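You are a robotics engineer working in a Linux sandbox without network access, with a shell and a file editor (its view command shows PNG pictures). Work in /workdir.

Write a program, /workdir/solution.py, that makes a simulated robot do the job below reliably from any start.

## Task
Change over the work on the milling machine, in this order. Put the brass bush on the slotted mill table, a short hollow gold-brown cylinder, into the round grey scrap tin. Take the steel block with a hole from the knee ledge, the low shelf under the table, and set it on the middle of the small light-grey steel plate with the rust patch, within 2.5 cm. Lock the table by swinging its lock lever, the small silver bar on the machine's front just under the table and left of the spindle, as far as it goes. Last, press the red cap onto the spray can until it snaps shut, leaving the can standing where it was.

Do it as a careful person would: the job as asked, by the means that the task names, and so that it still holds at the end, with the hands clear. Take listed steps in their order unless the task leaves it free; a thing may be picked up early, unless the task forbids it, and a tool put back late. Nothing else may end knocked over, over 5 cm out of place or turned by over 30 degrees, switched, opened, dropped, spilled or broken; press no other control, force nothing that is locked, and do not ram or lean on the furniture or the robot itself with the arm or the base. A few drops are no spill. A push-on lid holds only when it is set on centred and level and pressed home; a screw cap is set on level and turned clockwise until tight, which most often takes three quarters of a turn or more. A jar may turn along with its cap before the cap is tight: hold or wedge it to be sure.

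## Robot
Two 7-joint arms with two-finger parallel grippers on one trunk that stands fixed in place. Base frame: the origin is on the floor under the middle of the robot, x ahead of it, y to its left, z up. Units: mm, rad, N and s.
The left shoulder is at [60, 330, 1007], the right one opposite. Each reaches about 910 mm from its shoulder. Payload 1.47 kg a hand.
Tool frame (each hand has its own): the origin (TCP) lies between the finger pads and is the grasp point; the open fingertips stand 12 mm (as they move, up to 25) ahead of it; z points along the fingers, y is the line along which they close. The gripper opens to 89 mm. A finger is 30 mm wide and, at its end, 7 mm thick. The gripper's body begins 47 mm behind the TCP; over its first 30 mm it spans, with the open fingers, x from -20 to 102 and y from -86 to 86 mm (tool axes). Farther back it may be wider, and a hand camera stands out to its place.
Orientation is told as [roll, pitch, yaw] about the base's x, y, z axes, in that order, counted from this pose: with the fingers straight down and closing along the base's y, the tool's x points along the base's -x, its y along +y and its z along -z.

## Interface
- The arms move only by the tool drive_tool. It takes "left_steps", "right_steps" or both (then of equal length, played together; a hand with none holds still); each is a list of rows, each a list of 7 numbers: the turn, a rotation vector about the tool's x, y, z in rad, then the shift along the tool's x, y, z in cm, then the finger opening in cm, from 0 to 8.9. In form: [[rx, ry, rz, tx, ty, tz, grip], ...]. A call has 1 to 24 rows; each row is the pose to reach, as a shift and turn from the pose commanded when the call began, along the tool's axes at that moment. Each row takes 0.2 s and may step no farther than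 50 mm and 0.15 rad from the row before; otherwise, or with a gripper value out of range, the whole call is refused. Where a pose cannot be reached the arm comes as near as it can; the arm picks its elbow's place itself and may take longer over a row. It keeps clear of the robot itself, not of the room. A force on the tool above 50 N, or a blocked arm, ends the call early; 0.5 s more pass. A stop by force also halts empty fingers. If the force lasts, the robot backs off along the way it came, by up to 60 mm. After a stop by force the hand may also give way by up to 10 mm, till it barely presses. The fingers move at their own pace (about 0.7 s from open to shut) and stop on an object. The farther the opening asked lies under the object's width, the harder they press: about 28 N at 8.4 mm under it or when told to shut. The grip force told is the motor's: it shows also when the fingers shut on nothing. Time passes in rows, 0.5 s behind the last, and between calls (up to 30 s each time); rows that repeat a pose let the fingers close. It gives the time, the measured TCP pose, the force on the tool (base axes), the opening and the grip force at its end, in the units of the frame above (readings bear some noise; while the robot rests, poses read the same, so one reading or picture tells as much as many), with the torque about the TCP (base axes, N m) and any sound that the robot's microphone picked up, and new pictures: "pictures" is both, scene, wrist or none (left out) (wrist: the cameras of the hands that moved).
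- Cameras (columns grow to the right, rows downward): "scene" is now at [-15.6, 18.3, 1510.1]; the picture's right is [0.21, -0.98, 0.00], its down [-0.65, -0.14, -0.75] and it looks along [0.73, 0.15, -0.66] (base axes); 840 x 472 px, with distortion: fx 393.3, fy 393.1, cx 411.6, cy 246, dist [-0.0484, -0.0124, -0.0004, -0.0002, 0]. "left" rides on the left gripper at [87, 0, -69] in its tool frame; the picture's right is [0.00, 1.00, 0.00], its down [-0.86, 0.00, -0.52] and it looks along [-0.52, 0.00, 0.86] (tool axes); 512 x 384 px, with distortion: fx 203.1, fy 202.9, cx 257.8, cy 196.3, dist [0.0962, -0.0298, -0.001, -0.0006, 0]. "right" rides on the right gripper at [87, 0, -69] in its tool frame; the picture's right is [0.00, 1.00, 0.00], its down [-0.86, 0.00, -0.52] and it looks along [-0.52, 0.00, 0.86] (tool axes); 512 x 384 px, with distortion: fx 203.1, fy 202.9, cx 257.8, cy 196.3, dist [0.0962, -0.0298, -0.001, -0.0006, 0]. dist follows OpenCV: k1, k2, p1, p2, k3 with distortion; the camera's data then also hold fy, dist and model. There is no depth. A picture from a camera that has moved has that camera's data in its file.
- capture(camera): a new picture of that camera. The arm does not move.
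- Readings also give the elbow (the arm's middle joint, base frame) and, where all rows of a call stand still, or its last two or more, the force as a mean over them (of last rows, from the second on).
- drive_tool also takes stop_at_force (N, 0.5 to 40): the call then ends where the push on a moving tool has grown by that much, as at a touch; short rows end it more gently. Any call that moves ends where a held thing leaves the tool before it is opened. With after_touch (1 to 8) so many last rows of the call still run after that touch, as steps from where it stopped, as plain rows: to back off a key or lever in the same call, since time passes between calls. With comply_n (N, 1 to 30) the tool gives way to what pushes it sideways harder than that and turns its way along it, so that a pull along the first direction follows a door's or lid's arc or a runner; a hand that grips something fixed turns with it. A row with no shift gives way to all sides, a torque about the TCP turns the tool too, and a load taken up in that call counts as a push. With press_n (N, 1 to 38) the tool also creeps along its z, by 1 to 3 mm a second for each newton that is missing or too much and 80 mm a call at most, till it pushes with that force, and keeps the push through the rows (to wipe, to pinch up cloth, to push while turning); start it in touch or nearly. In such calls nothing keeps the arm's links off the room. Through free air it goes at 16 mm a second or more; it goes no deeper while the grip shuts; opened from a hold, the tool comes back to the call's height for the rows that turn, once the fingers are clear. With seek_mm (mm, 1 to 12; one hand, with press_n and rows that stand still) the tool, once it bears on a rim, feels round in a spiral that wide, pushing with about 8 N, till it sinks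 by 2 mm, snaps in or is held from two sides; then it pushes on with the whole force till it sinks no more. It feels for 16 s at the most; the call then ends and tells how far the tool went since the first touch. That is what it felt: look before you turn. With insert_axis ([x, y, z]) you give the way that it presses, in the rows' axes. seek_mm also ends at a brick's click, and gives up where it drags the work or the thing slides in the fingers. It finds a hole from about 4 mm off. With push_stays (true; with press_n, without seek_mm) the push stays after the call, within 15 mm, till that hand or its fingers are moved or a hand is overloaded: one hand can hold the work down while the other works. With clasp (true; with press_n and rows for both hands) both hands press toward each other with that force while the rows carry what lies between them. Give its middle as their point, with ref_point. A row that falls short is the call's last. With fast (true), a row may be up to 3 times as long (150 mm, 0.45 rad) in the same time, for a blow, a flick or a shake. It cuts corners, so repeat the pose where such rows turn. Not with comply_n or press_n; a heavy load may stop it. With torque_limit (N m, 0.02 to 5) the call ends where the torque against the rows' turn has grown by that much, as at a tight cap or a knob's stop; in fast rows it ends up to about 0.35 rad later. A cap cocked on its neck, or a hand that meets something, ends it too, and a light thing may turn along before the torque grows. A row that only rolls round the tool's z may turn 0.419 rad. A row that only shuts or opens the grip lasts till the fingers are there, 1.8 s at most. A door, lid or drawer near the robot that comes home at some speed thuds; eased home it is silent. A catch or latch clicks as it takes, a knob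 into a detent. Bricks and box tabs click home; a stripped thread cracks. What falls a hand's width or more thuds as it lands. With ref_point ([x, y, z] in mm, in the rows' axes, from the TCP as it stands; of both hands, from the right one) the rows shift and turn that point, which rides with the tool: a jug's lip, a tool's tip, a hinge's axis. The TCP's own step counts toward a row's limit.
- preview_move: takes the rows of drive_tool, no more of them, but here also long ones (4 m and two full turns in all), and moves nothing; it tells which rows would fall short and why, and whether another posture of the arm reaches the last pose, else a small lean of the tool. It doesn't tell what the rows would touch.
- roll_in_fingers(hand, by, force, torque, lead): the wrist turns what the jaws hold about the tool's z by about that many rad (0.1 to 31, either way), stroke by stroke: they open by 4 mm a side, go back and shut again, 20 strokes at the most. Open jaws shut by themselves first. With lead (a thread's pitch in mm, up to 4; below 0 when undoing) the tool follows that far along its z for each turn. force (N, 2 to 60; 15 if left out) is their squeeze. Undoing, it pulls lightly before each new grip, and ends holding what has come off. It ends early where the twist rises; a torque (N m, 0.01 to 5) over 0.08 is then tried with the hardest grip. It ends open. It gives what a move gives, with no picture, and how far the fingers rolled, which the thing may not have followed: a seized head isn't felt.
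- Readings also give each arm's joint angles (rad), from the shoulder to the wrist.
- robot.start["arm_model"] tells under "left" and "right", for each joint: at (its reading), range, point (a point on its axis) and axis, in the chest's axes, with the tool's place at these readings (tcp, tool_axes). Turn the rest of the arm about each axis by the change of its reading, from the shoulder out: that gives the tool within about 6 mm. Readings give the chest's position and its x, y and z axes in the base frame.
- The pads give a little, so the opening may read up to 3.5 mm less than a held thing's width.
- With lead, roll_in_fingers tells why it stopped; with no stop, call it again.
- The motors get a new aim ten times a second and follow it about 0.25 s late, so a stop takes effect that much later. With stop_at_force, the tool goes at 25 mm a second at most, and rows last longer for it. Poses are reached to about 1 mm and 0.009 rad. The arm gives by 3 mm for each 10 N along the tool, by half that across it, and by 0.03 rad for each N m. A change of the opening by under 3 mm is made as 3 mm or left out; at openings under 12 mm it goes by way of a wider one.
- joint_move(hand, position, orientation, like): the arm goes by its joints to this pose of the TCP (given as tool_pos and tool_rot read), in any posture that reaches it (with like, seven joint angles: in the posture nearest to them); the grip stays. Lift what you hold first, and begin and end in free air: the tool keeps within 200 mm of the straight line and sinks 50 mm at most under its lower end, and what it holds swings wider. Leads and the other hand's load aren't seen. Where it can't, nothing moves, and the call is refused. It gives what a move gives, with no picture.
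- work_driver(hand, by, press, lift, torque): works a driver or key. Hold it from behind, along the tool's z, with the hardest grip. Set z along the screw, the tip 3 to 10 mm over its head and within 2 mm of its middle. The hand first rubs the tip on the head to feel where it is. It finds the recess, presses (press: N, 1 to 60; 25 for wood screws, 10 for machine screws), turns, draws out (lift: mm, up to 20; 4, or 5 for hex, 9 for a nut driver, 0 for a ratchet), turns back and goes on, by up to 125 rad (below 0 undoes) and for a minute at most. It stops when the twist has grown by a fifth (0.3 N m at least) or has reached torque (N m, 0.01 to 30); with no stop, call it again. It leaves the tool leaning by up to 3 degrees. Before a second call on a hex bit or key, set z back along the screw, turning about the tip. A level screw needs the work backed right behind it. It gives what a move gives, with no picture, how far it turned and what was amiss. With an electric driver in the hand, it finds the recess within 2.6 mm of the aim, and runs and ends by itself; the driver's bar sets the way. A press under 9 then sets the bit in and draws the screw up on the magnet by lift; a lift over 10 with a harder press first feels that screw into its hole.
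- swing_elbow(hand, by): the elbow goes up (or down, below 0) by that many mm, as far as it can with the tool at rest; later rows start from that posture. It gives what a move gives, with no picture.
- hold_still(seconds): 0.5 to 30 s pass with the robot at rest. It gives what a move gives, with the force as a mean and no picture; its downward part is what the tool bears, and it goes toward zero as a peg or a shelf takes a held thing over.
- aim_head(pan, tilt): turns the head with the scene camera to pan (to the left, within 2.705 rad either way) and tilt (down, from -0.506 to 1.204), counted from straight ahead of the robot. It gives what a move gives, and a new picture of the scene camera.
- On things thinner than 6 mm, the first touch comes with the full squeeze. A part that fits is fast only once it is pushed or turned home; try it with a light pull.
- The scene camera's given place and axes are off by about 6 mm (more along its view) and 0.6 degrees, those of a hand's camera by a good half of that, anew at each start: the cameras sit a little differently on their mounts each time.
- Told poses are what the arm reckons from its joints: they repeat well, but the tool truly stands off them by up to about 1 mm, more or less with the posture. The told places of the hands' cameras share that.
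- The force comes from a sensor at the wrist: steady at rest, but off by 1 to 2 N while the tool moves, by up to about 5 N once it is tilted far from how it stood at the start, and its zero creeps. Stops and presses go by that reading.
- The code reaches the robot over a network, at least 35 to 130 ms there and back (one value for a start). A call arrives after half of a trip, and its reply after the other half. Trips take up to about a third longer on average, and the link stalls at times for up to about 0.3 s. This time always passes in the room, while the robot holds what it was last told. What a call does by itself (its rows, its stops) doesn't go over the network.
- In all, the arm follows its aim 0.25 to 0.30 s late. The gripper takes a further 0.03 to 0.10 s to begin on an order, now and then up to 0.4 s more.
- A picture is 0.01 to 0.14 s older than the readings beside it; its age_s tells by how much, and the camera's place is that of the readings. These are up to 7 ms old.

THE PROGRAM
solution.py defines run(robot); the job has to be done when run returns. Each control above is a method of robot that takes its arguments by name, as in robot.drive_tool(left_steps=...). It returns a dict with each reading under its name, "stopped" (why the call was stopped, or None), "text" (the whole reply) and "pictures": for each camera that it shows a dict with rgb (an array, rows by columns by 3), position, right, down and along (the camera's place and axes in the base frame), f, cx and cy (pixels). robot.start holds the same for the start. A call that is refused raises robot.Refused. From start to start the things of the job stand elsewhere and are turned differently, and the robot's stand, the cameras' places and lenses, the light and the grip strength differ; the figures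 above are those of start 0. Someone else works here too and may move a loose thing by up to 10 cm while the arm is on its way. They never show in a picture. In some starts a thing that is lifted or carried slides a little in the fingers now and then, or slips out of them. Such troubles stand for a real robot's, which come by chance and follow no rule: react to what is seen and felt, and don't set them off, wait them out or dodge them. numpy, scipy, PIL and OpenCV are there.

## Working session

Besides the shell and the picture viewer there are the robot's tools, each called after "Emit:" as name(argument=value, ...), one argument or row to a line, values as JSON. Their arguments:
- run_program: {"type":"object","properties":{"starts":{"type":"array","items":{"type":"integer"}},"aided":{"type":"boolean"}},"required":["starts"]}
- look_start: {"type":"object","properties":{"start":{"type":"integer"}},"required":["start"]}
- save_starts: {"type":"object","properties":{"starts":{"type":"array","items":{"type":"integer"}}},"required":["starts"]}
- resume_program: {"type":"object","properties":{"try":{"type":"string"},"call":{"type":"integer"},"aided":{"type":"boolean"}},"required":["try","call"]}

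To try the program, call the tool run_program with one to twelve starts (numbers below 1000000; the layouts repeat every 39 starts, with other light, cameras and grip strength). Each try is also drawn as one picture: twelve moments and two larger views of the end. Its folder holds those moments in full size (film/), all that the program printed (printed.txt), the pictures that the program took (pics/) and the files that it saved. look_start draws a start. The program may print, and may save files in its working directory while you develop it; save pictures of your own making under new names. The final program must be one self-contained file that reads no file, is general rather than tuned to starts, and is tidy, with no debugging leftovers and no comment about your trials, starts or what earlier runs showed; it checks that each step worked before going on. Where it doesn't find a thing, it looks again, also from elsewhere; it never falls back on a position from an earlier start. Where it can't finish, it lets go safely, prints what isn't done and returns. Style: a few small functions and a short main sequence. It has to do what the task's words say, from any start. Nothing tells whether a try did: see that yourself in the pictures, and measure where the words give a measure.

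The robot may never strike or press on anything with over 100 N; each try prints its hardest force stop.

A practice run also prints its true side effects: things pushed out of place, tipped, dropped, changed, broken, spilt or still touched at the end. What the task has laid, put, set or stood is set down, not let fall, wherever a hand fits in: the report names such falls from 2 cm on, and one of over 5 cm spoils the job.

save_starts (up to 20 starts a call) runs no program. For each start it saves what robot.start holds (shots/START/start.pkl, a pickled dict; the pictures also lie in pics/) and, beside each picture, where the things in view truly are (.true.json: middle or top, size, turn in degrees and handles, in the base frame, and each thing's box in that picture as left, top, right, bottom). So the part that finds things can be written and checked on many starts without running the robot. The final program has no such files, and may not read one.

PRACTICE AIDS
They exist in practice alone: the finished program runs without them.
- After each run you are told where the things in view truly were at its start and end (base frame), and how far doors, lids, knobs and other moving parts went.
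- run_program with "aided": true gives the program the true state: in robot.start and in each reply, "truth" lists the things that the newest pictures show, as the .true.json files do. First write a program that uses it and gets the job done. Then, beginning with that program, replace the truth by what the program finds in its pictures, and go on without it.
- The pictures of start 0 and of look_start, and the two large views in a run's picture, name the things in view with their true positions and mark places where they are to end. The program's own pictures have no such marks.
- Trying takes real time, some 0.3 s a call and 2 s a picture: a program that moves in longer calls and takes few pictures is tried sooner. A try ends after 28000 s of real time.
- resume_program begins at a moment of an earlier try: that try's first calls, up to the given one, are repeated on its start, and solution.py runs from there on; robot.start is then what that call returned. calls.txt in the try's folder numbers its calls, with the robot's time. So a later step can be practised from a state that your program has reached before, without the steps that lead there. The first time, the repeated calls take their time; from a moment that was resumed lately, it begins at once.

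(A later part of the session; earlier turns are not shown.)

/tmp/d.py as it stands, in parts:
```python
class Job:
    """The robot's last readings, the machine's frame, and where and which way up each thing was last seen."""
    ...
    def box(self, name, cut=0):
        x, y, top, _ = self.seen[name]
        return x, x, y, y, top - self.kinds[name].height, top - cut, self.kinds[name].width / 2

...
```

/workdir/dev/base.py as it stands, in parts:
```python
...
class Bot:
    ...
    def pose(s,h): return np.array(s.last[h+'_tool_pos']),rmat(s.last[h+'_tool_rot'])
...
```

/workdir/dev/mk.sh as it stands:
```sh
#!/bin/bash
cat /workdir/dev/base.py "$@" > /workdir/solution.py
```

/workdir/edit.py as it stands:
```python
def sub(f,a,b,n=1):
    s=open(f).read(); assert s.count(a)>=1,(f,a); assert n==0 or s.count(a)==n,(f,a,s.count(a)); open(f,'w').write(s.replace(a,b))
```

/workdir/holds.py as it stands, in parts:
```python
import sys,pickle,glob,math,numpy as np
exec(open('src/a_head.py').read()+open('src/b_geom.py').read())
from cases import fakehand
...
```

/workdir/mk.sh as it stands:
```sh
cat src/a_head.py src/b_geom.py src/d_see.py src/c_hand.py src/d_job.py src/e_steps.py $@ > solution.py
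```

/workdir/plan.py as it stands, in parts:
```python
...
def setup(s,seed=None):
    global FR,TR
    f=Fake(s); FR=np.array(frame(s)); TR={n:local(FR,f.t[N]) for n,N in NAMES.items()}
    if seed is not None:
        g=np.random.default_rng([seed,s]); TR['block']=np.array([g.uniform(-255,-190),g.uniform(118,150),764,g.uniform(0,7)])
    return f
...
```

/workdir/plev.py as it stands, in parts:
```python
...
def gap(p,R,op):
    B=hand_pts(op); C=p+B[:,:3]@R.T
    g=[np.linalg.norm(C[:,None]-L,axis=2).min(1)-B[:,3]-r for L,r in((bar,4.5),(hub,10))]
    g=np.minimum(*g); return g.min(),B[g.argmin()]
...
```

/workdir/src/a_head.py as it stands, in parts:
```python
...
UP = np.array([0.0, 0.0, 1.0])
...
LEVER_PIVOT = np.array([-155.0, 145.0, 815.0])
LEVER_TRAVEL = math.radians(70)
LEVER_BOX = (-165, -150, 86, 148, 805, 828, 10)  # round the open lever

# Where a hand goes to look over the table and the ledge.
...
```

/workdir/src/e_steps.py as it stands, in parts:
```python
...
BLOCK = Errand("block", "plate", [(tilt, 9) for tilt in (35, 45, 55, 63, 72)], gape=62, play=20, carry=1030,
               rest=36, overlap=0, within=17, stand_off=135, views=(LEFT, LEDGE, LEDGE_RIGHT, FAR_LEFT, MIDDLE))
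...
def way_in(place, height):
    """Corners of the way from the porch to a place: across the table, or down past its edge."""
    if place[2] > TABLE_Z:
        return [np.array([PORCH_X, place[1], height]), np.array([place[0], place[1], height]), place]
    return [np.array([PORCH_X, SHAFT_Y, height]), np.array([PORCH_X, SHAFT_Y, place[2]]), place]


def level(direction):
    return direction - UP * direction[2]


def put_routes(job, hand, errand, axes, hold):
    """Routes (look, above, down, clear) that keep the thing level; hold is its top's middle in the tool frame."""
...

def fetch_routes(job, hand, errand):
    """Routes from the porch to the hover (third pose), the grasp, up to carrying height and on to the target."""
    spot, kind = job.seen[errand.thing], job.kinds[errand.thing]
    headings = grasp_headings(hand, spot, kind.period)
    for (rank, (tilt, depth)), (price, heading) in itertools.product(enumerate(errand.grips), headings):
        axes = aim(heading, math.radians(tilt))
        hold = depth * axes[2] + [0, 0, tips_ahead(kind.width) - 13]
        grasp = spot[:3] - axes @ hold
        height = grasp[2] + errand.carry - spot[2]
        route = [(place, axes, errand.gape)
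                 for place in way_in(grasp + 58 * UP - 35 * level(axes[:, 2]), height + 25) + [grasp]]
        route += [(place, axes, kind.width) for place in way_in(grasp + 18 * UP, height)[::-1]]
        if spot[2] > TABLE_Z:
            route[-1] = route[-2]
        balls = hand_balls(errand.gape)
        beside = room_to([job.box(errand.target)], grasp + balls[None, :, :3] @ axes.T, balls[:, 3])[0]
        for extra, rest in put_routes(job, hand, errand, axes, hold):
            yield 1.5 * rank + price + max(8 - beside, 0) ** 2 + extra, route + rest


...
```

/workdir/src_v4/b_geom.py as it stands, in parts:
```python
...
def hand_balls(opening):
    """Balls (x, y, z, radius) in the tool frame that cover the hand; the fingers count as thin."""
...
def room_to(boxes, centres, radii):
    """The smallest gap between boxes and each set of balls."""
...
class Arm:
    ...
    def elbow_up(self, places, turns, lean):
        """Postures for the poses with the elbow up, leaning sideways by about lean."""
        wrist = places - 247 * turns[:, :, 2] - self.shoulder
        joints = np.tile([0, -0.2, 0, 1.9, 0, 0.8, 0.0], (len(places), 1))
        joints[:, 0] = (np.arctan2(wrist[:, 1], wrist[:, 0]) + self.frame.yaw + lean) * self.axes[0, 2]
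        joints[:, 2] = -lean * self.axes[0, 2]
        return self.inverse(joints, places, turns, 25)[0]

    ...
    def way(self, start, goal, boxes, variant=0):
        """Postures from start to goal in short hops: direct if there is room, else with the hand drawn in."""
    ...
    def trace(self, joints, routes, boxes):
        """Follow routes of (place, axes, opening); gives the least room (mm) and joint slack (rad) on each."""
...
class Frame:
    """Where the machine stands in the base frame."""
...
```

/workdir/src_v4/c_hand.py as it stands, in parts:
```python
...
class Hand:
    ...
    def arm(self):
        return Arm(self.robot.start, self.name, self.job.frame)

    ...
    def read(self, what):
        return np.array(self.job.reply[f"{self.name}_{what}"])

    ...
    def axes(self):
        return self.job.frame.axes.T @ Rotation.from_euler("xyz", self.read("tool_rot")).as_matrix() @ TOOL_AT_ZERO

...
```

```bash
cd /workdir && export OMP_NUM_THREADS=1 && cat > p22.py <<'E'
import sys
exec(open('plev.py').read().split("GAPS=[]")[0])
s=int(sys.argv[1]); f=setup(s); print(FR,TR['block'])
job=Job(f); job.frame=Frame(*FR); job.seen={k:v.copy() for k,v in TR.items()}; job.seen.pop('lever',0); job.seen.pop('bush')
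BLOCK.grips=[(t,9) for t in (45,55,63,72,78)]
boxes=job.boxes(BLOCK)[:-1]
for hand in job.hands:
    options,leans=zip(*itertools.product(fetch_routes(job,hand,BLOCK),(-0.7,0,0.7)))
    places,turns,_=(np.array(p) for p in zip(*[r[0] for _,r in options]))
    J=hand.arm.elbow_up(places,turns,np.array(leans))
    R=[r for _,r in options]
    room,slack=hand.arm.trace(J,R,boxes)
    best={}
    for i,r in enumerate(R):
        A=r[0][1]; k=(round(np.arctan2(A[1,2],A[0,2]),2),round(np.degrees(np.arccos(-A[2,2]))))
        sc=min(room[i]/20,slack[i]/.45)
        if k not in best or sc>best[k][0]: best[k]=(sc,i)
    for k in sorted(best):
        sc,i=best[k]; r=R[i]
        if sc>-0.6: print(hand.name,k,'room %.0f slack %.2f lean %.1f'%(room[i],slack[i],leans[i]),'lever gaps',[('%.0f/%.0f'%(g,b[3])) for g,b in (gap(p,A,o) for p,A,o in r[1:6])])
E
python p22.py 22; python p22.py 19
```

```text
[625.  30.   0.] [-184.          143.          767.            2.65290046]
left (np.float64(-0.69), 55) room -7 slack 0.01 lean 0.7 lever gaps ['27/0', '23/0', '34/0', '17/0', '45/0']
left (np.float64(0.88), 55) room -7 slack 0.23 lean -0.7 lever gaps ['29/0', '-3/0', '8/18', '-8/18', '36/18']
left (np.float64(0.88), 63) room 4 slack 0.17 lean -0.7 lever gaps ['30/0', '-2/0', '14/18', '-2/18', '40/18']
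left (np.float64(0.88), 72) room 12 slack 0.16 lean -0.7 lever gaps ['30/0', '-0/0', '23/18', '6/18', '42/0']
left (np.float64(0.88), 78) room -0 slack 0.12 lean -0.7 lever gaps ['31/0', '0/0', '28/18', '11/18', '42/0']
left (np.float64(1.08), 55) room -11 slack 0.23 lean -0.7 lever gaps ['28/18', '-4/0', '4/22', '-9/18', '26/18']
left (np.float64(1.08), 63) room -3 slack 0.17 lean -0.7 lever gaps ['27/18', '-4/0', '12/22', '-3/18', '29/18']
left (np.float64(1.08), 72) room 1 slack 0.20 lean -0.7 lever gaps ['25/18', '-4/0', '23/18', '4/18', '34/18']
right (np.float64(-0.29), 55) room -5 slack 0.75 lean 0.7 lever gaps ['35/0', '31/0', '39/0', '22/0', '46/0']
right (np.float64(-0.29), 63) room -10 slack 0.16 lean 0.0 lever gaps ['36/0', '35/0', '41/0', '22/0', '44/0']
right (np.float64(0.88), 55) room -7 slack 0.56 lean -0.7 lever gaps ['29/0', '-3/0', '8/18', '-8/18', '36/18']
right (np.float64(0.88), 72) room -7 slack 0.28 lean -0.7 lever gaps ['30/0', '-0/0', '23/18', '6/18', '42/0']
right (np.float64(1.08), 55) room -11 slack 0.18 lean -0.7 lever gaps ['28/18', '-4/0', '4/22', '-9/18', '26/18']
[675.  80.   0.] [-189.          144.          767.           -2.14675498]
left (np.float64(-0.78), 55) room -1 slack 0.16 lean 0.0 lever gaps ['27/0', '24/0', '34/0', '18/0', '45/0']
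left (np.float64(-0.78), 63) room 7 slack 0.12 lean 0.0 lever gaps ['28/0', '28/0', '36/0', '19/0', '44/0']
left (np.float64(-0.78), 72) room 7 slack 0.08 lean 0.0 lever gaps ['28/0', '32/0', '36/0', '18/0', '43/0']
left (np.float64(-0.78), 78) room 4 slack 0.04 lean -0.7 lever gaps ['29/0', '34/0', '36/0', '17/0', '43/0']
left (np.float64(-0.58), 55) room 2 slack 0.07 lean 0.0 lever gaps ['28/0', '29/0', '37/0', '21/0', '44/0']
left (np.float64(-0.58), 63) room 12 slack 0.07 lean 0.7 lever gaps ['29/0', '33/0', '39/0', '21/0', '43/0']
left (np.float64(-0.58), 72) room 1 slack 0.04 lean 0.7 lever gaps ['30/0', '37/0', '39/0', '20/0', '42/0']
left (np.float64(-0.58), 78) room -3 slack 0.02 lean 0.7 lever gaps ['31/0', '39/0', '38/0', '18/0', '41/0']
left (np.float64(-0.38), 55) room 3 slack 0.07 lean -0.7 lever gaps ['33/0', '33/0', '40/0', '23/0', '45/0']
left (np.float64(-0.38), 63) room -1 slack 0.03 lean -0.7 lever gaps ['33/0', '37/0', '41/0', '23/0', '43/0']
left (np.float64(0.79), 55) room -1 slack 0.34 lean -0.7 lever gaps ['29/0', '4/0', '9/18', '-2/18', '41/18']
left (np.float64(0.79), 63) room 11 slack 0.24 lean -0.7 lever gaps ['29/0', '6/0', '17/18', '4/18', '45/0']
left (np.float64(0.79), 72) room 17 slack 0.15 lean -0.7 lever gaps ['30/0', '8/0', '25/18', '11/18', '44/0']
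left (np.float64(0.79), 78) room 13 slack 0.09 lean -0.7 lever gaps ['30/0', '9/0', '30/18', '15/18', '43/0']
left (np.float64(0.99), 55) room -4 slack 0.36 lean -0.7 lever gaps ['30/0', '-2/0', '7/18', '-9/18', '30/18']
left (np.float64(0.99), 63) room 5 slack 0.28 lean -0.7 lever gaps ['30/0', '-0/0', '14/18', '-3/18', '34/18']
left (np.float64(0.99), 72) room 5 slack 0.12 lean 0.0 lever gaps ['31/0', '1/0', '22/18', '5/18', '38/18']
left (np.float64(0.99), 78) room -9 slack 0.15 lean -0.7 lever gaps ['31/18', '1/0', '27/18', '10/18', '41/18']
left (np.float64(1.19), 55) room -8 slack 0.36 lean -0.7 lever gaps ['22/18', '-4/0', '1/22', '-9/18', '20/18']
left (np.float64(1.19), 63) room -3 slack 0.12 lean 0.0 lever gaps ['20/18', '-4/0', '10/22', '-3/18', '24/18']
left (np.float64(1.19), 72) room -2 slack 0.21 lean -0.7 lever gaps ['18/18', '-4/0', '21/22', '4/18', '28/18']
right (np.float64(0.79), 55) room -1 slack 0.49 lean -0.7 lever gaps ['29/0', '4/0', '9/18', '-2/18', '41/18']
right (np.float64(0.79), 63) room 11 slack 0.25 lean -0.7 lever gaps ['29/0', '6/0', '17/18', '4/18', '45/0']
right (np.float64(0.79), 72) room 8 slack 0.64 lean 0.7 lever gaps ['30/0', '8/0', '25/18', '11/18', '44/0']
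right (np.float64(0.79), 78) room -9 slack 0.52 lean -0.7 lever gaps ['30/0', '9/0', '30/18', '15/18', '43/0']
right (np.float64(0.99), 55) room -4 slack 0.28 lean 0.7 lever gaps ['30/0', '-2/0', '7/18', '-9/18', '30/18']
right (np.float64(0.99), 63) room 5 slack 0.74 lean -0.7 lever gaps ['30/0', '-0/0', '14/18', '-3/18', '34/18']
right (np.float64(0.99), 72) room 5 slack 0.54 lean -0.7 lever gaps ['31/0', '1/0', '22/18', '5/18', '38/18']
right (np.float64(0.99), 78) room -9 slack 0.44 lean -0.7 lever gaps ['31/18', '1/0', '27/18', '10/18', '41/18']
right (np.float64(1.19), 55) room -8 slack 0.41 lean 0.0 lever gaps ['22/18', '-4/0', '1/22', '-9/18', '20/18']
right (np.float64(1.19), 63) room -3 slack 0.38 lean 0.7 lever gaps ['20/18', '-4/0', '10/22', '-3/18', '24/18']
right (np.float64(1.19), 72) room -2 slack 0.27 lean 0.0 lever gaps ['18/18', '-4/0', '21/22', '4/18', '28/18']
```

```bash
cd /workdir && export OMP_NUM_THREADS=1 && rm -rf src && cp -r src_v4 src && python - <<'E'
from edit import sub
sub('src/a_head.py','''LEVER_TRAVEL = math.radians(70)
''','''LEVER_TRAVEL = math.radians(70)
LEVER_BOX = (-165, -152, 86, 148, 809, 825, 7)  # round the open lever
''')
sub('src/e_steps.py','''def fetch_routes(job, hand, errand):
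''','''def room_for(box, place, axes, opening):
    """The gap between a box and the hand in a pose."""
    balls = hand_balls(opening)
    return room_to([box], place + balls[None, :, :3] @ axes.T, balls[:, 3])[0]


def hover_over(grasp, axes, opening):
    """From where the hand looks before it grasps; lower and farther back where the lever is in the way."""
    places = (grasp + up * UP - back * level(axes[:, 2]) for up, back in ((58, 35), (36, 60)))
    return max(places, key=lambda place: min(room_for(LEVER_BOX, place, axes, opening), 10))


def fetch_routes(job, hand, errand):
''')
sub('src/e_steps.py','''        route = [(place, axes, errand.gape)
                 for place in way_in(grasp + 58 * UP - 35 * level(axes[:, 2]), height + 25) + [grasp]]
''','''        route = [(place, axes, errand.gape)
                 for place in way_in(hover_over(grasp, axes, errand.gape), height + 25) + [grasp]]
''')
sub('src/e_steps.py','''        balls = hand_balls(errand.gape)
        beside = room_to([job.box(errand.target)], grasp + balls[None, :, :3] @ axes.T, balls[:, 3])[0]
        for extra, rest in put_routes(job, hand, errand, axes, hold):
            yield 1.5 * rank + price + max(8 - beside, 0) ** 2 + extra, route + rest
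''','''        price += max(8 - room_for(job.box(errand.target), *route[3]), 0) ** 2
        price += 0.2 * max(12 - min(room_for(LEVER_BOX, *pose) for pose in route[2:5]), 0) ** 2
        for extra, rest in put_routes(job, hand, errand, axes, hold):
            yield 1.5 * rank + price + extra, route + rest
''')
E
python plev.py 'range(39)' | grep -v "gap [3-9][0-9]"; echo; python plev.py '[22,19,14,27,32,1,3,18,23,12]*1' 1; python plev.py '[22,19,14,27,32,1,3,18,23,12]*1' 2
```

```text
1 blk -206,144,-45 gap 15 r18 tilt 55 head 0.79 <l 9><r 5>block r 55; 
3 blk -200,141,-32 gap 12 r0 tilt 63 head 0.81 <l 25><r 21>block r 63; 
5 blk -189,144,-38 gap 19 r0 tilt 72 head -0.66 <l 9><r 20>block l 72; 
6 blk -191,136,2 gap 26 r0 tilt 63 head 0.03 <l 7><r 8>block l 63; 
12 blk -193,140,-27 gap 22 r0 tilt 63 head -0.47 <l 13><r 27>block l 63; 
14 blk -183,143,33 gap 5 r0 tilt 72 head 0.58 <l 17><r 16>block r 72; 
18 blk -220,145,-25 gap 6 r18 tilt 55 head 1.13 <l 17><r 12>block r 55; 
19 blk -189,144,-33 gap 4 r0 tilt 72 head 0.79 <l 33><r 34>block r 72; 
22 blk -184,143,-28 gap 6 r18 tilt 72 head 0.88 <l 61><r inf>block l 72; 
32 blk -188,139,5 gap 24 r0 tilt 63 head 0.09 <l 28><r 10>block r 63; 
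33 blk -190,138,9 gap 24 r0 tilt 63 head 0.16 <l 16><r 10>block r 63; 
35 blk -193,138,-6 gap 26 r0 tilt 63 head -0.10 <l 6><r 9>block l 63; 

22 blk -237,147,19 gap 33 r0 tilt 45 head 0.33 <l 8><r 5>block r 45; 
19 blk -224,145,25 gap 31 r0 tilt 45 head 0.43 <l 6><r 4>block r 45; 
14 blk -217,143,23 gap 31 r0 tilt 55 head 0.40 <l 9><r 5>block r 55; 
27 blk -192,132,27 gap 14 r0 tilt 63 head 0.47 <l 12><r 9>block r 63; 
32 blk -244,138,12 gap 35 r0 tilt 45 head 0.22 <l 7><r 5>block r 45; 
1 blk -233,138,24 gap 31 r0 tilt 45 head 0.41 <l 5><r 4>block r 45; 
3 blk -254,122,3 gap 40 r0 tilt 45 head 0.05 <l 13><r 6>block r 45; 
18 blk -254,136,26 gap 30 r0 tilt 45 head 0.46 <l 6><r 4>block r 45; 
23 blk -206,141,33 gap 23 r0 tilt 55 head 0.57 <l 7><r 8>block l 55; 
12 blk -211,134,15 gap 34 r0 tilt 55 head 0.25 <l 8><r 6>block r 55; 
22 blk -244,134,-1 gap 42 r0 tilt 45 head -0.01 <l 12><r 6>block r 45; 
19 blk -219,131,20 gap 32 r0 tilt 55 head 0.35 <l 10><r 6>block r 55; 
14 blk -255,141,11 gap 35 r0 tilt 45 head 0.20 <l 4><r 5>block l 45; 
27 blk -206,135,-13 gap 33 r0 tilt 55 head -0.22 <l 8><r 10>block l 55; 
32 blk -240,140,-37 gap 25 r18 tilt 35 head 0.93 <l 9><r 2>block r 35; 
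1 blk -197,145,-8 gap 32 r0 tilt 63 head -0.13 <l 11><r 9>block r 63; 
3 blk -232,134,36 gap 29 r0 tilt 45 head 0.63 <l 6><r 3>block r 45; 
18 blk -254,129,39 gap 28 r0 tilt 45 head 0.68 <l 5><r 3>block r 45; 
23 blk -225,135,-26 gap 30 r0 tilt 45 head -0.45 <l 3><r 16>block l 45; 
12 blk -202,118,6 gap 33 r0 tilt 55 head 0.11 <l 14><r 6>block r 55; 
```

```bash
cd /workdir && export OMP_NUM_THREADS=1 && python - <<'E'
from edit import sub
sub('src/e_steps.py','min(room_for(LEVER_BOX, place, axes, opening), 10))','min(room_for(LEVER_BOX, place, axes, opening), 16))')
E
python plev.py '[1,3,5,6,12,14,18,19,22,32,33,35]'; python plan.py 'range(39)' | grep -c "All done"
```

```text
1 blk -206,144,-45 gap 15 r18 tilt 55 head 0.79 <l 9><r 5>block r 55; 
3 blk -200,141,-32 gap 12 r0 tilt 63 head 0.81 <l 25><r 21>block r 63; 
5 blk -189,144,-38 gap 19 r0 tilt 72 head -0.66 <l 9><r 20>block l 72; 
6 blk -191,136,2 gap 26 r0 tilt 63 head 0.03 <l 7><r 8>block l 63; 
12 blk -193,140,-27 gap 22 r0 tilt 63 head -0.47 <l 13><r 27>block l 63; 
14 blk -183,143,33 gap 16 r18 tilt 72 head 0.58 <l 17><r 16>block r 72; 
18 blk -220,145,-25 gap 6 r18 tilt 55 head 1.13 <l 17><r 12>block r 55; 
19 blk -189,144,-33 gap 11 r18 tilt 72 head 0.79 <l 33><r 33>block r 72; 
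22 blk -184,143,-28 gap 6 r18 tilt 72 head 0.88 <l 61><r inf>block l 72; 
32 blk -188,139,5 gap 24 r0 tilt 63 head 0.09 <l 28><r 10>block r 63; 
33 blk -190,138,9 gap 24 r0 tilt 63 head 0.16 <l 16><r 10>block r 63; 
35 blk -193,138,-6 gap 26 r0 tilt 63 head -0.10 <l 6><r 9>block l 63; 
39
```

```bash
cd /workdir && sh mk.sh && awk 'length>120' solution.py | wc -l && diff final_v1.py solution.py; md5sum solution.py
```

```text
0
28a29
> LEVER_BOX = (-165, -152, 86, 148, 809, 825, 7)  # round the open lever
737a739,750
> def room_for(box, place, axes, opening):
>     """The gap between a box and the hand in a pose."""
>     balls = hand_balls(opening)
>     return room_to([box], place + balls[None, :, :3] @ axes.T, balls[:, 3])[0]
> 
> 
> def hover_over(grasp, axes, opening):
>     """From where the hand looks before it grasps; lower and farther back where the lever is in the way."""
>     places = (grasp + up * UP - back * level(axes[:, 2]) for up, back in ((58, 35), (36, 60)))
>     return max(places, key=lambda place: min(room_for(LEVER_BOX, place, axes, opening), 16))
> 
> 
748c761
<                  for place in way_in(grasp + 58 * UP - 35 * level(axes[:, 2]), height + 25) + [grasp]]
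---
>                  for place in way_in(hover_over(grasp, axes, errand.gape), height + 25) + [grasp]]
752,753c765,766
<         balls = hand_balls(errand.gape)
<         beside = room_to([job.box(errand.target)], grasp + balls[None, :, :3] @ axes.T, balls[:, 3])[0]
---
>         price += max(8 - room_for(job.box(errand.target), *route[3]), 0) ** 2
>         price += 0.2 * max(12 - min(room_for(LEVER_BOX, *pose) for pose in route[2:5]), 0) ** 2
755c768
<             yield 1.5 * rank + price + max(8 - beside, 0) ** 2 + extra, route + rest
---
>             yield 1.5 * rank + price + extra, route + rest
0933bba10544efec2ffaf74f0a93e21d  solution.py
```

Emit:
run_program(
  starts=[295,334,373,292,331,287,326,291,330,276],
)

```text
start 295: the program ran to its end; ended at 268 s after 156 calls; force stops 0; side effects: none; picture: runs/032_start295/film.png
truly, at the start (base frame, mm): blind bush middle [565.0, 238.0, 978.0], turned -90.0 degrees; scrap tin middle [609.0, 368.0, 970.0], turned -171.0 degrees; half-chamfered steel block middle [441.0, 173.0, 747.0], turned 152.0 degrees; steel plate middle [565.0, 238.0, 948.0], turned -90.0 degrees; table lock lever middle [470.0, 165.0, 815.0], turned to 0.0 degrees (shut 0.0, open 70.0); penetrating oil can middle [691.0, -286.0, 1021.0], turned 93.0 degrees; mains switch middle [458.0, -25.0, 1422.0], turned to 90.0 degrees (shut 0.0, open 90.0); quill lock lever middle [593.0, -98.0, 1332.0], turned to 0.0 degrees (shut 0.0, open 80.0); spindle middle [625.0, 30.0, 1168.0], turned to 0.0 degrees (shut 0.0, open 360.0); lid middle [505.0, -130.0, 963.0], turned -90.0 degrees; speed dial middle [458.0, -25.0, 1475.0], turned to 0.0 degrees (shut -50.0, open 50.0); quill middle [625.0, 30.0, 1292.0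], slid to -0.0 (shut 0.0, open 60.0); mill table middle [599.0, 54.0, 911.0], slid to 0.0 (shut -60.0, open 60.0); saddle lock lever middle [463.0, -172.0, 805.0], turned to 0.0 degrees (shut 0.0, open 70.0); flat file middle [631.0, -376.0, 947.0], turned -94.0 degrees
truly, at the end (base frame, mm): blind bush middle [609.0, 369.0, 974.0], turned -75.0 degrees; scrap tin middle [608.0, 368.0, 970.0], turned -171.0 degrees; half-chamfered steel block middle [565.0, 238.0, 974.0], turned 80.0 degrees; steel plate middle [565.0, 238.0, 948.0], turned -90.0 degrees; table lock lever middle [470.0, 172.0, 806.0], turned to 70.0 degrees (shut 0.0, open 70.0); penetrating oil can middle [691.0, -286.0, 1021.0], turned 93.0 degrees; raw steel block middle [273.0, -920.0, 922.0], turned -86.0 degrees; red tray middle [230.0, -920.0, 914.0], turned -91.0 degrees; green tray middle [-50.0, -920.0, 914.0], turned -89.0 degrees
truly, parts that move: table lock lever turns from 0 (shut) to 70 (open) degrees: 0 at the start, 0 to 70 on the way, 70 at the end; mains switch turns from 0 (shut) to 90 (open) degrees: 90 at the start, 90 to 90 on the way, 90 at the end; quill lock lever turns from 0 (shut) to 80 (open) degrees: 0 at the start, 0 to 0 on the way, 0 at the end; spindle turns from 0 (shut) to 360 (open) degrees: 0 at the start, 0 to 0 on the way, 0 at the end; speed dial turns from -50 (shut) to 50 (open) degrees: 0 at the start, 0 to 0 on the way, 0 at the end; quill slides from 0 (shut) to 60 (open) mm: -0 at the start, -0 to -0 on the way, -0 at the end; mill table slides from -60 (shut) to 60 (open) mm: 0 at the start, 0 to 0 on the way, 0 at the end; saddle lock lever turns from 0 (shut) to 70 (open) degrees: 0 at the start, 0 to 0 on the way, 0 at the end
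All done.

start 334: the program ran to its end; ended at 375 s after 208 calls; force stops 0; side effects: none; picture: runs/032_start334/film.png
truly, at the start (base frame, mm): blind bush middle [565.0, 238.0, 978.0], turned -90.0 degrees; scrap tin middle [609.0, 368.0, 970.0], turned -170.0 degrees; half-chamfered steel block middle [441.0, 173.0, 747.0], turned 152.0 degrees; steel plate middle [565.0, 238.0, 948.0], turned -90.0 degrees; table lock lever middle [470.0, 165.0, 815.0], turned to 0.0 degrees (shut 0.0, open 70.0); penetrating oil can middle [691.0, -286.0, 1021.0], turned 93.0 degrees; quill lock lever middle [593.0, -98.0, 1332.0], turned to 0.0 degrees (shut 0.0, open 80.0); lid middle [505.0, -130.0, 963.0], turned -90.0 degrees; spindle middle [625.0, 30.0, 1168.0], turned to 0.0 degrees (shut 0.0, open 360.0); quill middle [625.0, 30.0, 1292.0], slid to -0.0 (shut 0.0, open 60.0); flat file middle [631.0, -376.0, 947.0], turned -94.0 degrees; saddle lock lever middle [463.0, -172.0, 805.0], turned to 0.0 degrees (shut 0.0, open 70.0); mill table middle [599.0, 54.0, 911.0], slid to 0.0 (shut -60.0, open 60.0)
truly, at the end (base frame, mm): blind bush middle [609.0, 366.0, 974.0], turned -74.0 degrees; scrap tin middle [608.0, 367.0, 970.0], turned -170.0 degrees; half-chamfered steel block middle [564.0, 239.0, 974.0], turned 139.0 degrees; steel plate middle [565.0, 238.0, 948.0], turned -90.0 degrees; table lock lever middle [470.0, 172.0, 806.0], turned to 70.0 degrees (shut 0.0, open 70.0); penetrating oil can middle [690.0, -286.0, 1021.0], turned 93.0 degrees; red tray middle [230.0, -920.0, 914.0], turned -91.0 degrees; green tray middle [-50.0, -920.0, 914.0], turned -89.0 degrees
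truly, parts that move: table lock lever turns from 0 (shut) to 70 (open) degrees: 0 at the start, 0 to 70 on the way, 70 at the end; quill lock lever turns from 0 (shut) to 80 (open) degrees: 0 at the start, 0 to 0 on the way, 0 at the end; spindle turns from 0 (shut) to 360 (open) degrees: 0 at the start, 0 to 0 on the way, 0 at the end; quill slides from 0 (shut) to 60 (open) mm: -0 at the start, -0 to -0 on the way, -0 at the end; saddle lock lever turns from 0 (shut) to 70 (open) degrees: 0 at the start, 0 to 0 on the way, 0 at the end; mill table slides from -60 (shut) to 60 (open) mm: 0 at the start, 0 to 0 on the way, 0 at the end; right table handwheel turns from 0 (shut) to 360 (open) degrees: 0 at the start, 0 to 0 on the way, 0 at the end; left table handwheel turns from 0 (shut) to 360 (open) degrees: 0 at the start, 0 to 0 on the way, 0 at the end
scrap_bush: the left hand did not get through (stopped in row 3 (left hand): the held thing left the tool; the commanded pose is now the measured one)
set_block: the left hand did not get through (stopped in row 5 (left hand): the held thing left the tool; the commanded pose is now the measured one)
All done.

start 373: the program ran to its end; ended at 274 s after 157 calls; force stops 0; side effects: none; picture: runs/032_start373/film.png
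truly, at the start (base frame, mm): blind bush middle [565.0, 238.0, 978.0], turned -90.0 degrees; scrap tin middle [609.0, 368.0, 970.0], turned -170.0 degrees; half-chamfered steel block middle [441.0, 173.0, 747.0], turned 152.0 degrees; steel plate middle [565.0, 238.0, 948.0], turned -90.0 degrees; table lock lever middle [470.0, 165.0, 815.0], turned to 0.0 degrees (shut 0.0, open 70.0); penetrating oil can middle [691.0, -286.0, 1021.0], turned 93.0 degrees; quill lock lever middle [593.0, -98.0, 1332.0], turned to 0.0 degrees (shut 0.0, open 80.0); lid middle [505.0, -130.0, 963.0], turned -90.0 degrees; spindle middle [625.0, 30.0, 1168.0], turned to 0.0 degrees (shut 0.0, open 360.0); quill middle [625.0, 30.0, 1292.0], slid to -0.0 (shut 0.0, open 60.0); mill table middle [599.0, 54.0, 911.0], slid to 0.0 (shut -60.0, open 60.0); flat file middle [631.0, -376.0, 947.0], turned -94.0 degrees; saddle lock lever middle [463.0, -172.0, 805.0], turned to 0.0 degrees (shut 0.0, open 70.0)
truly, at the end (base frame, mm): blind bush middle [610.0, 370.0, 974.0], turned -74.0 degrees; scrap tin middle [608.0, 369.0, 970.0], turned -171.0 degrees; half-chamfered steel block middle [564.0, 238.0, 974.0], turned 80.0 degrees; steel plate middle [565.0, 238.0, 948.0], turned -90.0 degrees; table lock lever middle [470.0, 172.0, 806.0], turned to 70.0 degrees (shut 0.0, open 70.0); penetrating oil can middle [690.0, -287.0, 1021.0], turned 93.0 degrees; red tray middle [230.0, -920.0, 914.0], turned -91.0 degrees; green tray middle [-50.0, -920.0, 914.0], turned -89.0 degrees
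truly, parts that move: table lock lever turns from 0 (shut) to 70 (open) degrees: 0 at the start, 0 to 70 on the way, 70 at the end; quill lock lever turns from 0 (shut) to 80 (open) degrees: 0 at the start, 0 to 0 on the way, 0 at the end; spindle turns from 0 (shut) to 360 (open) degrees: 0 at the start, 0 to 0 on the way, 0 at the end; quill slides from 0 (shut) to 60 (open) mm: -0 at the start, -0 to -0 on the way, -0 at the end; mill table slides from -60 (shut) to 60 (open) mm: 0 at the start, 0 to 0 on the way, 0 at the end; saddle lock lever turns from 0 (shut) to 70 (open) degrees: 0 at the start, 0 to 0 on the way, 0 at the end; right table handwheel turns from 0 (shut) to 360 (open) degrees: 0 at the start, 0 to 0 on the way, 0 at the end; left table handwheel turns from 0 (shut) to 360 (open) degrees: 0 at the start, 0 to 0 on the way, 0 at the end
All done.

start 292: the program ran to its end; ended at 250 s after 145 calls; force stops 0; side effects: none; picture: runs/032_start292/film.png
truly, at the start (base frame, mm): blind bush middle [615.0, 305.0, 978.0], turned -90.0 degrees; scrap tin middle [595.0, 453.0, 970.0], turned -90.0 degrees; half-chamfered steel block middle [486.0, 224.0, 747.0], turned -123.0 degrees; steel plate middle [615.0, 305.0, 948.0], turned -90.0 degrees; table lock lever middle [520.0, 215.0, 815.0], turned to 0.0 degrees (shut 0.0, open 70.0); penetrating oil can middle [637.0, -260.0, 1021.0], turned 0.0 degrees; quill lock lever middle [643.0, -48.0, 1332.0], turned to 0.0 degrees (shut 0.0, open 80.0); lid middle [555.0, -80.0, 963.0], turned -90.0 degrees; quill middle [675.0, 80.0, 1292.0], slid to -0.0 (shut 0.0, open 60.0); spindle middle [675.0, 80.0, 1168.0], turned to 0.0 degrees (shut 0.0, open 360.0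)
truly, at the end (base frame, mm): blind bush middle [596.0, 456.0, 974.0], turned -74.0 degrees; scrap tin middle [594.0, 454.0, 970.0], turned -89.0 degrees; half-chamfered steel block middle [618.0, 305.0, 974.0], turned -93.0 degrees; steel plate middle [615.0, 305.0, 948.0], turned -90.0 degrees; table lock lever middle [520.0, 222.0, 806.0], turned to 70.0 degrees (shut 0.0, open 70.0); penetrating oil can middle [638.0, -260.0, 1021.0], turned 0.0 degrees; raw steel block middle [235.0, -790.0, 922.0], turned -98.0 degrees; red tray middle [280.0, -870.0, 914.0], turned -91.0 degrees; green tray middle [0.0, -870.0, 914.0], turned -89.0 degrees
truly, parts that move: table lock lever turns from 0 (shut) to 70 (open) degrees: 0 at the start, 0 to 70 on the way, 70 at the end; quill lock lever turns from 0 (shut) to 80 (open) degrees: 0 at the start, 0 to 0 on the way, 0 at the end; quill slides from 0 (shut) to 60 (open) mm: -0 at the start, -0 to -0 on the way, -0 at the end; spindle turns from 0 (shut) to 360 (open) degrees: 0 at the start, 0 to 0 on the way, 0 at the end; left table handwheel turns from 0 (shut) to 360 (open) degrees: 0 at the start, 0 to 0 on the way, 0 at the end; saddle lock lever turns from 0 (shut) to 70 (open) degrees: 0 at the start, 0 to 0 on the way, 0 at the end; mill table slides from -60 (shut) to 60 (open) mm: 0 at the start, 0 to 0 on the way, 0 at the end; right table handwheel turns from 0 (shut) to 360 (open) degrees: 0 at the start, 0 to 0 on the way, 0 at the end
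All done.

start 331: the program ran to its end; ended at 275 s after 158 calls; force stops 0; side effects: none; picture: runs/032_start331/film.png
truly, at the start (base frame, mm): blind bush middle [615.0, 305.0, 978.0], turned -90.0 degrees; scrap tin middle [595.0, 453.0, 970.0], turned -90.0 degrees; half-chamfered steel block middle [486.0, 224.0, 747.0], turned -123.0 degrees; steel plate middle [615.0, 305.0, 948.0], turned -90.0 degrees; table lock lever middle [520.0, 215.0, 815.0], turned to 0.0 degrees (shut 0.0, open 70.0); penetrating oil can middle [637.0, -260.0, 1021.0], turned 0.0 degrees; mains switch middle [508.0, 25.0, 1422.0], turned to 90.0 degrees (shut 0.0, open 90.0); lid middle [555.0, -80.0, 963.0], turned -90.0 degrees; quill lock lever middle [643.0, -48.0, 1332.0], turned to 0.0 degrees (shut 0.0, open 80.0); spindle middle [675.0, 80.0, 1168.0], turned to 0.0 degrees (shut 0.0, open 360.0); quill middle [675.0, 80.0, 1292.0], slid to -0.0 (shut 0.0, open 60.0)
truly, at the end (base frame, mm): blind bush middle [594.0, 455.0, 974.0], turned -71.0 degrees; scrap tin middle [593.0, 453.0, 970.0], turned -90.0 degrees; half-chamfered steel block middle [614.0, 305.0, 974.0], turned -131.0 degrees; steel plate middle [615.0, 305.0, 948.0], turned -90.0 degrees; table lock lever middle [520.0, 222.0, 806.0], turned to 70.0 degrees (shut 0.0, open 70.0); penetrating oil can middle [637.0, -261.0, 1021.0], turned 0.0 degrees; raw steel block middle [235.0, -790.0, 922.0], turned -98.0 degrees; red tray middle [280.0, -870.0, 914.0], turned -91.0 degrees; green tray middle [0.0, -870.0, 914.0], turned -89.0 degrees; plug gauge middle [-176.0, -799.0, 908.0], turned -75.0 degrees
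truly, parts that move: table lock lever turns from 0 (shut) to 70 (open) degrees: 0 at the start, 0 to 70 on the way, 70 at the end; mains switch turns from 0 (shut) to 90 (open) degrees: 90 at the start, 90 to 90 on the way, 90 at the end; quill lock lever turns from 0 (shut) to 80 (open) degrees: 0 at the start, 0 to 0 on the way, 0 at the end; spindle turns from 0 (shut) to 360 (open) degrees: 0 at the start, 0 to 0 on the way, 0 at the end; quill slides from 0 (shut) to 60 (open) mm: -0 at the start, -0 to -0 on the way, -0 at the end; left table handwheel turns from 0 (shut) to 360 (open) degrees: 0 at the start, 0 to 0 on the way, 0 at the end; saddle lock lever turns from 0 (shut) to 70 (open) degrees: 0 at the start, 0 to 0 on the way, 0 at the end; mill table slides from -60 (shut) to 60 (open) mm: 0 at the start, 0 to 0 on the way, 0 at the end
All done.

start 287: the program ran to its end; ended at 286 s after 156 calls; force stops 0; side effects: none; picture: runs/032_start287/film.png
truly, at the start (base frame, mm): blind bush middle [665.0, 233.0, 978.0], turned -90.0 degrees; scrap tin middle [708.0, 398.0, 970.0], turned 101.0 degrees; half-chamfered steel block middle [542.0, 173.0, 747.0], turned 33.0 degrees; steel plate middle [665.0, 233.0, 948.0], turned -90.0 degrees; table lock lever middle [570.0, 165.0, 815.0], turned to 0.0 degrees (shut 0.0, open 70.0); penetrating oil can middle [633.0, -223.0, 1021.0], turned 125.0 degrees; mains switch middle [558.0, -25.0, 1422.0], turned to 90.0 degrees (shut 0.0, open 90.0); speed dial middle [558.0, -25.0, 1475.0], turned to 0.0 degrees (shut -50.0, open 50.0); quill lock lever middle [693.0, -98.0, 1332.0], turned to 0.0 degrees (shut 0.0, open 80.0); quill middle [725.0, 30.0, 1292.0], slid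 to -0.0 (shut 0.0, open 60.0); lid middle [605.0, -130.0, 963.0], turned -90.0 degrees; spindle middle [725.0, 30.0, 1168.0], turned to 0.0 degrees (shut 0.0, open 360.0)
truly, at the end (base frame, mm): blind bush middle [702.0, 400.0, 974.0], turned -76.0 degrees; scrap tin middle [703.0, 400.0, 970.0], turned 99.0 degrees; half-chamfered steel block middle [663.0, 232.0, 974.0], turned -8.0 degrees; steel plate middle [665.0, 233.0, 948.0], turned -90.0 degrees; table lock lever middle [570.0, 172.0, 806.0], turned to 70.0 degrees (shut 0.0, open 70.0); penetrating oil can middle [632.0, -222.0, 1021.0], turned 125.0 degrees; raw steel block middle [373.0, -840.0, 922.0], turned -89.0 degrees; raw steel block middle [285.0, -920.0, 922.0], turned -95.0 degrees; green tray middle [50.0, -920.0, 914.0], turned -89.0 degrees; red tray middle [330.0, -920.0, 914.0], turned -91.0 degrees; raw steel block middle [373.0, -920.0, 922.0], turned -86.0 degrees; raw steel block middle [373.0, -1000.0, 922.0], turned -83.0 degrees
truly, parts that move: table lock lever turns from 0 (shut) to 70 (open) degrees: 0 at the start, 0 to 70 on the way, 70 at the end; mains switch turns from 0 (shut) to 90 (open) degrees: 90 at the start, 90 to 90 on the way, 90 at the end; speed dial turns from -50 (shut) to 50 (open) degrees: 0 at the start, 0 to 0 on the way, 0 at the end; quill lock lever turns from 0 (shut) to 80 (open) degrees: 0 at the start, 0 to 0 on the way, 0 at the end; quill slides from 0 (shut) to 60 (open) mm: -0 at the start, -0 to -0 on the way, -0 at the end; spindle turns from 0 (shut) to 360 (open) degrees: 0 at the start, 0 to 0 on the way, 0 at the end; saddle lock lever turns from 0 (shut) to 70 (open) degrees: 0 at the start, 0 to 0 on the way, 0 at the end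; mill table slides from -60 (shut) to 60 (open) mm: 0 at the start, 0 to 0 on the way, 0 at the end
All done.

start 326: the program ran to its end; ended at 417 s after 229 calls; force stops 1, the hardest at 50 N; side effects: none; picture: runs/032_start326/film.png
truly, at the start (base frame, mm): blind bush middle [665.0, 233.0, 978.0], turned -90.0 degrees; scrap tin middle [708.0, 398.0, 970.0], turned 101.0 degrees; half-chamfered steel block middle [542.0, 173.0, 747.0], turned 33.0 degrees; steel plate middle [665.0, 233.0, 948.0], turned -90.0 degrees; table lock lever middle [570.0, 165.0, 815.0], turned to 0.0 degrees (shut 0.0, open 70.0); penetrating oil can middle [633.0, -223.0, 1021.0], turned 125.0 degrees; quill lock lever middle [693.0, -98.0, 1332.0], turned to 0.0 degrees (shut 0.0, open 80.0); quill middle [725.0, 30.0, 1292.0], slid to -0.0 (shut 0.0, open 60.0); lid middle [605.0, -130.0, 963.0], turned -90.0 degrees; spindle middle [725.0, 30.0, 1168.0], turned to 0.0 degrees (shut 0.0, open 360.0)
truly, at the end (base frame, mm): blind bush middle [704.0, 401.0, 974.0], turned -74.0 degrees; scrap tin middle [705.0, 400.0, 970.0], turned 101.0 degrees; half-chamfered steel block middle [664.0, 233.0, 974.0], turned -8.0 degrees; steel plate middle [665.0, 233.0, 948.0], turned -90.0 degrees; table lock lever middle [570.0, 172.0, 806.0], turned to 70.0 degrees (shut 0.0, open 70.0); penetrating oil can middle [632.0, -222.0, 1021.0], turned 125.0 degrees; raw steel block middle [373.0, -840.0, 922.0], turned -89.0 degrees; green tray middle [50.0, -920.0, 914.0], turned -89.0 degrees; red tray middle [330.0, -920.0, 914.0], turned -91.0 degrees; plug gauge middle [-126.0, -849.0, 908.0], turned -75.0 degrees
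truly, parts that move: table lock lever turns from 0 (shut) to 70 (open) degrees: 0 at the start, 0 to 70 on the way, 70 at the end; quill lock lever turns from 0 (shut) to 80 (open) degrees: 0 at the start, 0 to 0 on the way, 0 at the end; quill slides from 0 (shut) to 60 (open) mm: -0 at the start, -0 to -0 on the way, -0 at the end; spindle turns from 0 (shut) to 360 (open) degrees: 0 at the start, 0 to 0 on the way, 0 at the end; saddle lock lever turns from 0 (shut) to 70 (open) degrees: 0 at the start, 0 to 0 on the way, 0 at the end; mill table slides from -60 (shut) to 60 (open) mm: 0 at the start, 0 to 0 on the way, 0 at the end; right table handwheel turns from 0 (shut) to 360 (open) degrees: 0 at the start, 0 to 0 on the way, 0 at the end; left table handwheel turns from 0 (shut) to 360 (open) degrees: 0 at the start, 0 to 0 on the way, 0 at the end
set_block: the block did not come to rest on the plate
set_block: the block did not come to rest on the plate
All done.

start 291: the program ran to its end; ended at 286 s after 164 calls; force stops 0; side effects: none; picture: runs/032_start291/film.png
truly, at the start (base frame, mm): blind bush middle [615.0, 274.0, 978.0], turned -90.0 degrees; scrap tin middle [660.0, 433.0, 970.0], turned 174.0 degrees; half-chamfered steel block middle [455.0, 225.0, 746.0], turned -115.0 degrees; steel plate middle [615.0, 274.0, 948.0], turned -90.0 degrees; table lock lever middle [520.0, 215.0, 815.0], turned to 0.0 degrees (shut 0.0, open 70.0); penetrating oil can middle [536.0, -174.0, 1021.0], turned -162.0 degrees; mains switch middle [508.0, 25.0, 1422.0], turned to 90.0 degrees (shut 0.0, open 90.0); lid middle [555.0, -80.0, 963.0], turned -90.0 degrees; quill lock lever middle [643.0, -48.0, 1332.0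], turned to 0.0 degrees (shut 0.0, open 80.0); spindle middle [675.0, 80.0, 1168.0], turned to 0.0 degrees (shut 0.0, open 360.0); quill middle [675.0, 80.0, 1292.0], slid to -0.0 (shut 0.0, open 60.0)
truly, at the end (base frame, mm): blind bush middle [661.0, 430.0, 974.0], turned -74.0 degrees; scrap tin middle [659.0, 431.0, 970.0], turned 174.0 degrees; half-chamfered steel block middle [616.0, 274.0, 974.0], turned -133.0 degrees; steel plate middle [615.0, 274.0, 948.0], turned -90.0 degrees; table lock lever middle [520.0, 222.0, 806.0], turned to 70.0 degrees (shut 0.0, open 70.0); penetrating oil can middle [535.0, -175.0, 1021.0], turned -163.0 degrees; raw steel block middle [235.0, -790.0, 922.0], turned -98.0 degrees; red tray middle [280.0, -870.0, 914.0], turned -91.0 degrees; green tray middle [0.0, -870.0, 914.0], turned -89.0 degrees
truly, parts that move: table lock lever turns from 0 (shut) to 70 (open) degrees: 0 at the start, 0 to 70 on the way, 70 at the end; mains switch turns from 0 (shut) to 90 (open) degrees: 90 at the start, 90 to 90 on the way, 90 at the end; quill lock lever turns from 0 (shut) to 80 (open) degrees: 0 at the start, 0 to 0 on the way, 0 at the end; spindle turns from 0 (shut) to 360 (open) degrees: 0 at the start, 0 to 0 on the way, 0 at the end; quill slides from 0 (shut) to 60 (open) mm: -0 at the start, -0 to -0 on the way, -0 at the end; left table handwheel turns from 0 (shut) to 360 (open) degrees: 0 at the start, 0 to 0 on the way, 0 at the end; saddle lock lever turns from 0 (shut) to 70 (open) degrees: 0 at the start, 0 to 0 on the way, 0 at the end; mill table slides from -60 (shut) to 60 (open) mm: 0 at the start, 0 to 0 on the way, 0 at the end
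All done.

start 330: the program ran to its end; ended at 284 s after 167 calls; force stops 0; side effects: none; picture: runs/032_start330/film.png
truly, at the start (base frame, mm): blind bush middle [615.0, 274.0, 978.0], turned -90.0 degrees; scrap tin middle [660.0, 433.0, 970.0], turned 174.0 degrees; half-chamfered steel block middle [455.0, 225.0, 746.0], turned -115.0 degrees; steel plate middle [615.0, 274.0, 948.0], turned -90.0 degrees; table lock lever middle [520.0, 215.0, 815.0], turned to 0.0 degrees (shut 0.0, open 70.0); penetrating oil can middle [536.0, -174.0, 1021.0], turned -162.0 degrees; lid middle [555.0, -80.0, 963.0], turned -90.0 degrees; spindle middle [675.0, 80.0, 1168.0], turned to 0.0 degrees (shut 0.0, open 360.0); quill middle [675.0, 80.0, 1292.0], slid to -0.0 (shut 0.0, open 60.0); saddle lock lever middle [513.0, -122.0, 805.0], turned to 0.0 degrees (shut 0.0, open 70.0); mill table middle [649.0, 104.0, 911.0], slid to 0.0 (shut -60.0, open 60.0); flat file middle [681.0, -326.0, 947.0], turned -94.0 degrees
truly, at the end (base frame, mm): blind bush middle [663.0, 432.0, 974.0], turned -78.0 degrees; scrap tin middle [660.0, 432.0, 970.0], turned 173.0 degrees; half-chamfered steel block middle [614.0, 274.0, 974.0], turned -133.0 degrees; steel plate middle [615.0, 274.0, 948.0], turned -90.0 degrees; table lock lever middle [520.0, 222.0, 806.0], turned to 70.0 degrees (shut 0.0, open 70.0); penetrating oil can middle [535.0, -173.0, 1021.0], turned -162.0 degrees; raw steel block middle [235.0, -790.0, 922.0], turned -98.0 degrees; red tray middle [280.0, -870.0, 914.0], turned -91.0 degrees; green tray middle [0.0, -870.0, 914.0], turned -89.0 degrees; plug gauge middle [-176.0, -799.0, 908.0], turned -75.0 degrees
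truly, parts that move: table lock lever turns from 0 (shut) to 70 (open) degrees: 0 at the start, 0 to 70 on the way, 70 at the end; spindle turns from 0 (shut) to 360 (open) degrees: 0 at the start, 0 to 0 on the way, 0 at the end; quill slides from 0 (shut) to 60 (open) mm: -0 at the start, -0 to -0 on the way, -0 at the end; saddle lock lever turns from 0 (shut) to 70 (open) degrees: 0 at the start, 0 to 0 on the way, 0 at the end; mill table slides from -60 (shut) to 60 (open) mm: 0 at the start, 0 to 0 on the way, 0 at the end; left table handwheel turns from 0 (shut) to 360 (open) degrees: 0 at the start, 0 to 0 on the way, 0 at the end; right table handwheel turns from 0 (shut) to 360 (open) degrees: 0 at the start, 0 to 0 on the way, 0 at the end; saddle slides from -20 (shut) to 40 (open) mm: 0 at the start, 0 to 0 on the way, 0 at the end
All done.

start 276: the program ran to its end; ended at 275 s after 159 calls; force stops 0; side effects: none; picture: runs/032_start276/film.png
truly, at the start (base frame, mm): blind bush middle [615.0, 296.0, 978.0], turned -90.0 degrees; scrap tin middle [595.0, 444.0, 970.0], turned -90.0 degrees; half-chamfered steel block middle [476.0, 221.0, 746.0], turned 58.0 degrees; steel plate middle [615.0, 296.0, 948.0], turned -90.0 degrees; table lock lever middle [520.0, 215.0, 815.0], turned to 0.0 degrees (shut 0.0, open 70.0); penetrating oil can middle [661.0, -236.0, 1021.0], turned -113.0 degrees; mains switch middle [508.0, 25.0, 1422.0], turned to 90.0 degrees (shut 0.0, open 90.0); quill lock lever middle [643.0, -48.0, 1332.0], turned to 0.0 degrees (shut 0.0, open 80.0); lid middle [555.0, -80.0, 963.0], turned -90.0 degrees; speed dial middle [508.0, 25.0, 1475.0], turned to 0.0 degrees (shut -50.0,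 open 50.0); spindle middle [675.0, 80.0, 1168.0], turned to 0.0 degrees (shut 0.0, open 360.0); quill middle [675.0, 80.0, 1292.0], slid to -0.0 (shut 0.0, open 60.0); flat file middle [681.0, -326.0, 947.0], turned -94.0 degrees; saddle lock lever middle [513.0, -122.0, 805.0], turned to 0.0 degrees (shut 0.0, open 70.0)
truly, at the end (base frame, mm): blind bush middle [596.0, 446.0, 974.0], turned -75.0 degrees; scrap tin middle [594.0, 445.0, 970.0], turned -90.0 degrees; half-chamfered steel block middle [615.0, 295.0, 974.0], turned 49.0 degrees; steel plate middle [615.0, 296.0, 948.0], turned -90.0 degrees; table lock lever middle [520.0, 222.0, 806.0], turned to 70.0 degrees (shut 0.0, open 70.0); penetrating oil can middle [661.0, -236.0, 1021.0], turned -113.0 degrees; raw steel block middle [235.0, -790.0, 922.0], turned -98.0 degrees; red tray middle [280.0, -870.0, 914.0], turned -91.0 degrees; green tray middle [0.0, -870.0, 914.0], turned -89.0 degrees
truly, parts that move: table lock lever turns from 0 (shut) to 70 (open) degrees: 0 at the start, 0 to 70 on the way, 70 at the end; mains switch turns from 0 (shut) to 90 (open) degrees: 90 at the start, 90 to 90 on the way, 90 at the end; quill lock lever turns from 0 (shut) to 80 (open) degrees: 0 at the start, 0 to 0 on the way, 0 at the end; speed dial turns from -50 (shut) to 50 (open) degrees: 0 at the start, 0 to 0 on the way, 0 at the end; spindle turns from 0 (shut) to 360 (open) degrees: 0 at the start, 0 to 0 on the way, 0 at the end; quill slides from 0 (shut) to 60 (open) mm: -0 at the start, -0 to -0 on the way, -0 at the end; saddle lock lever turns from 0 (shut) to 70 (open) degrees: 0 at the start, 0 to 0 on the way, 0 at the end; left table handwheel turns from 0 (shut) to 360 (open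) degrees: 0 at the start, 0 to 0 on the way, 0 at the end
All done.
```

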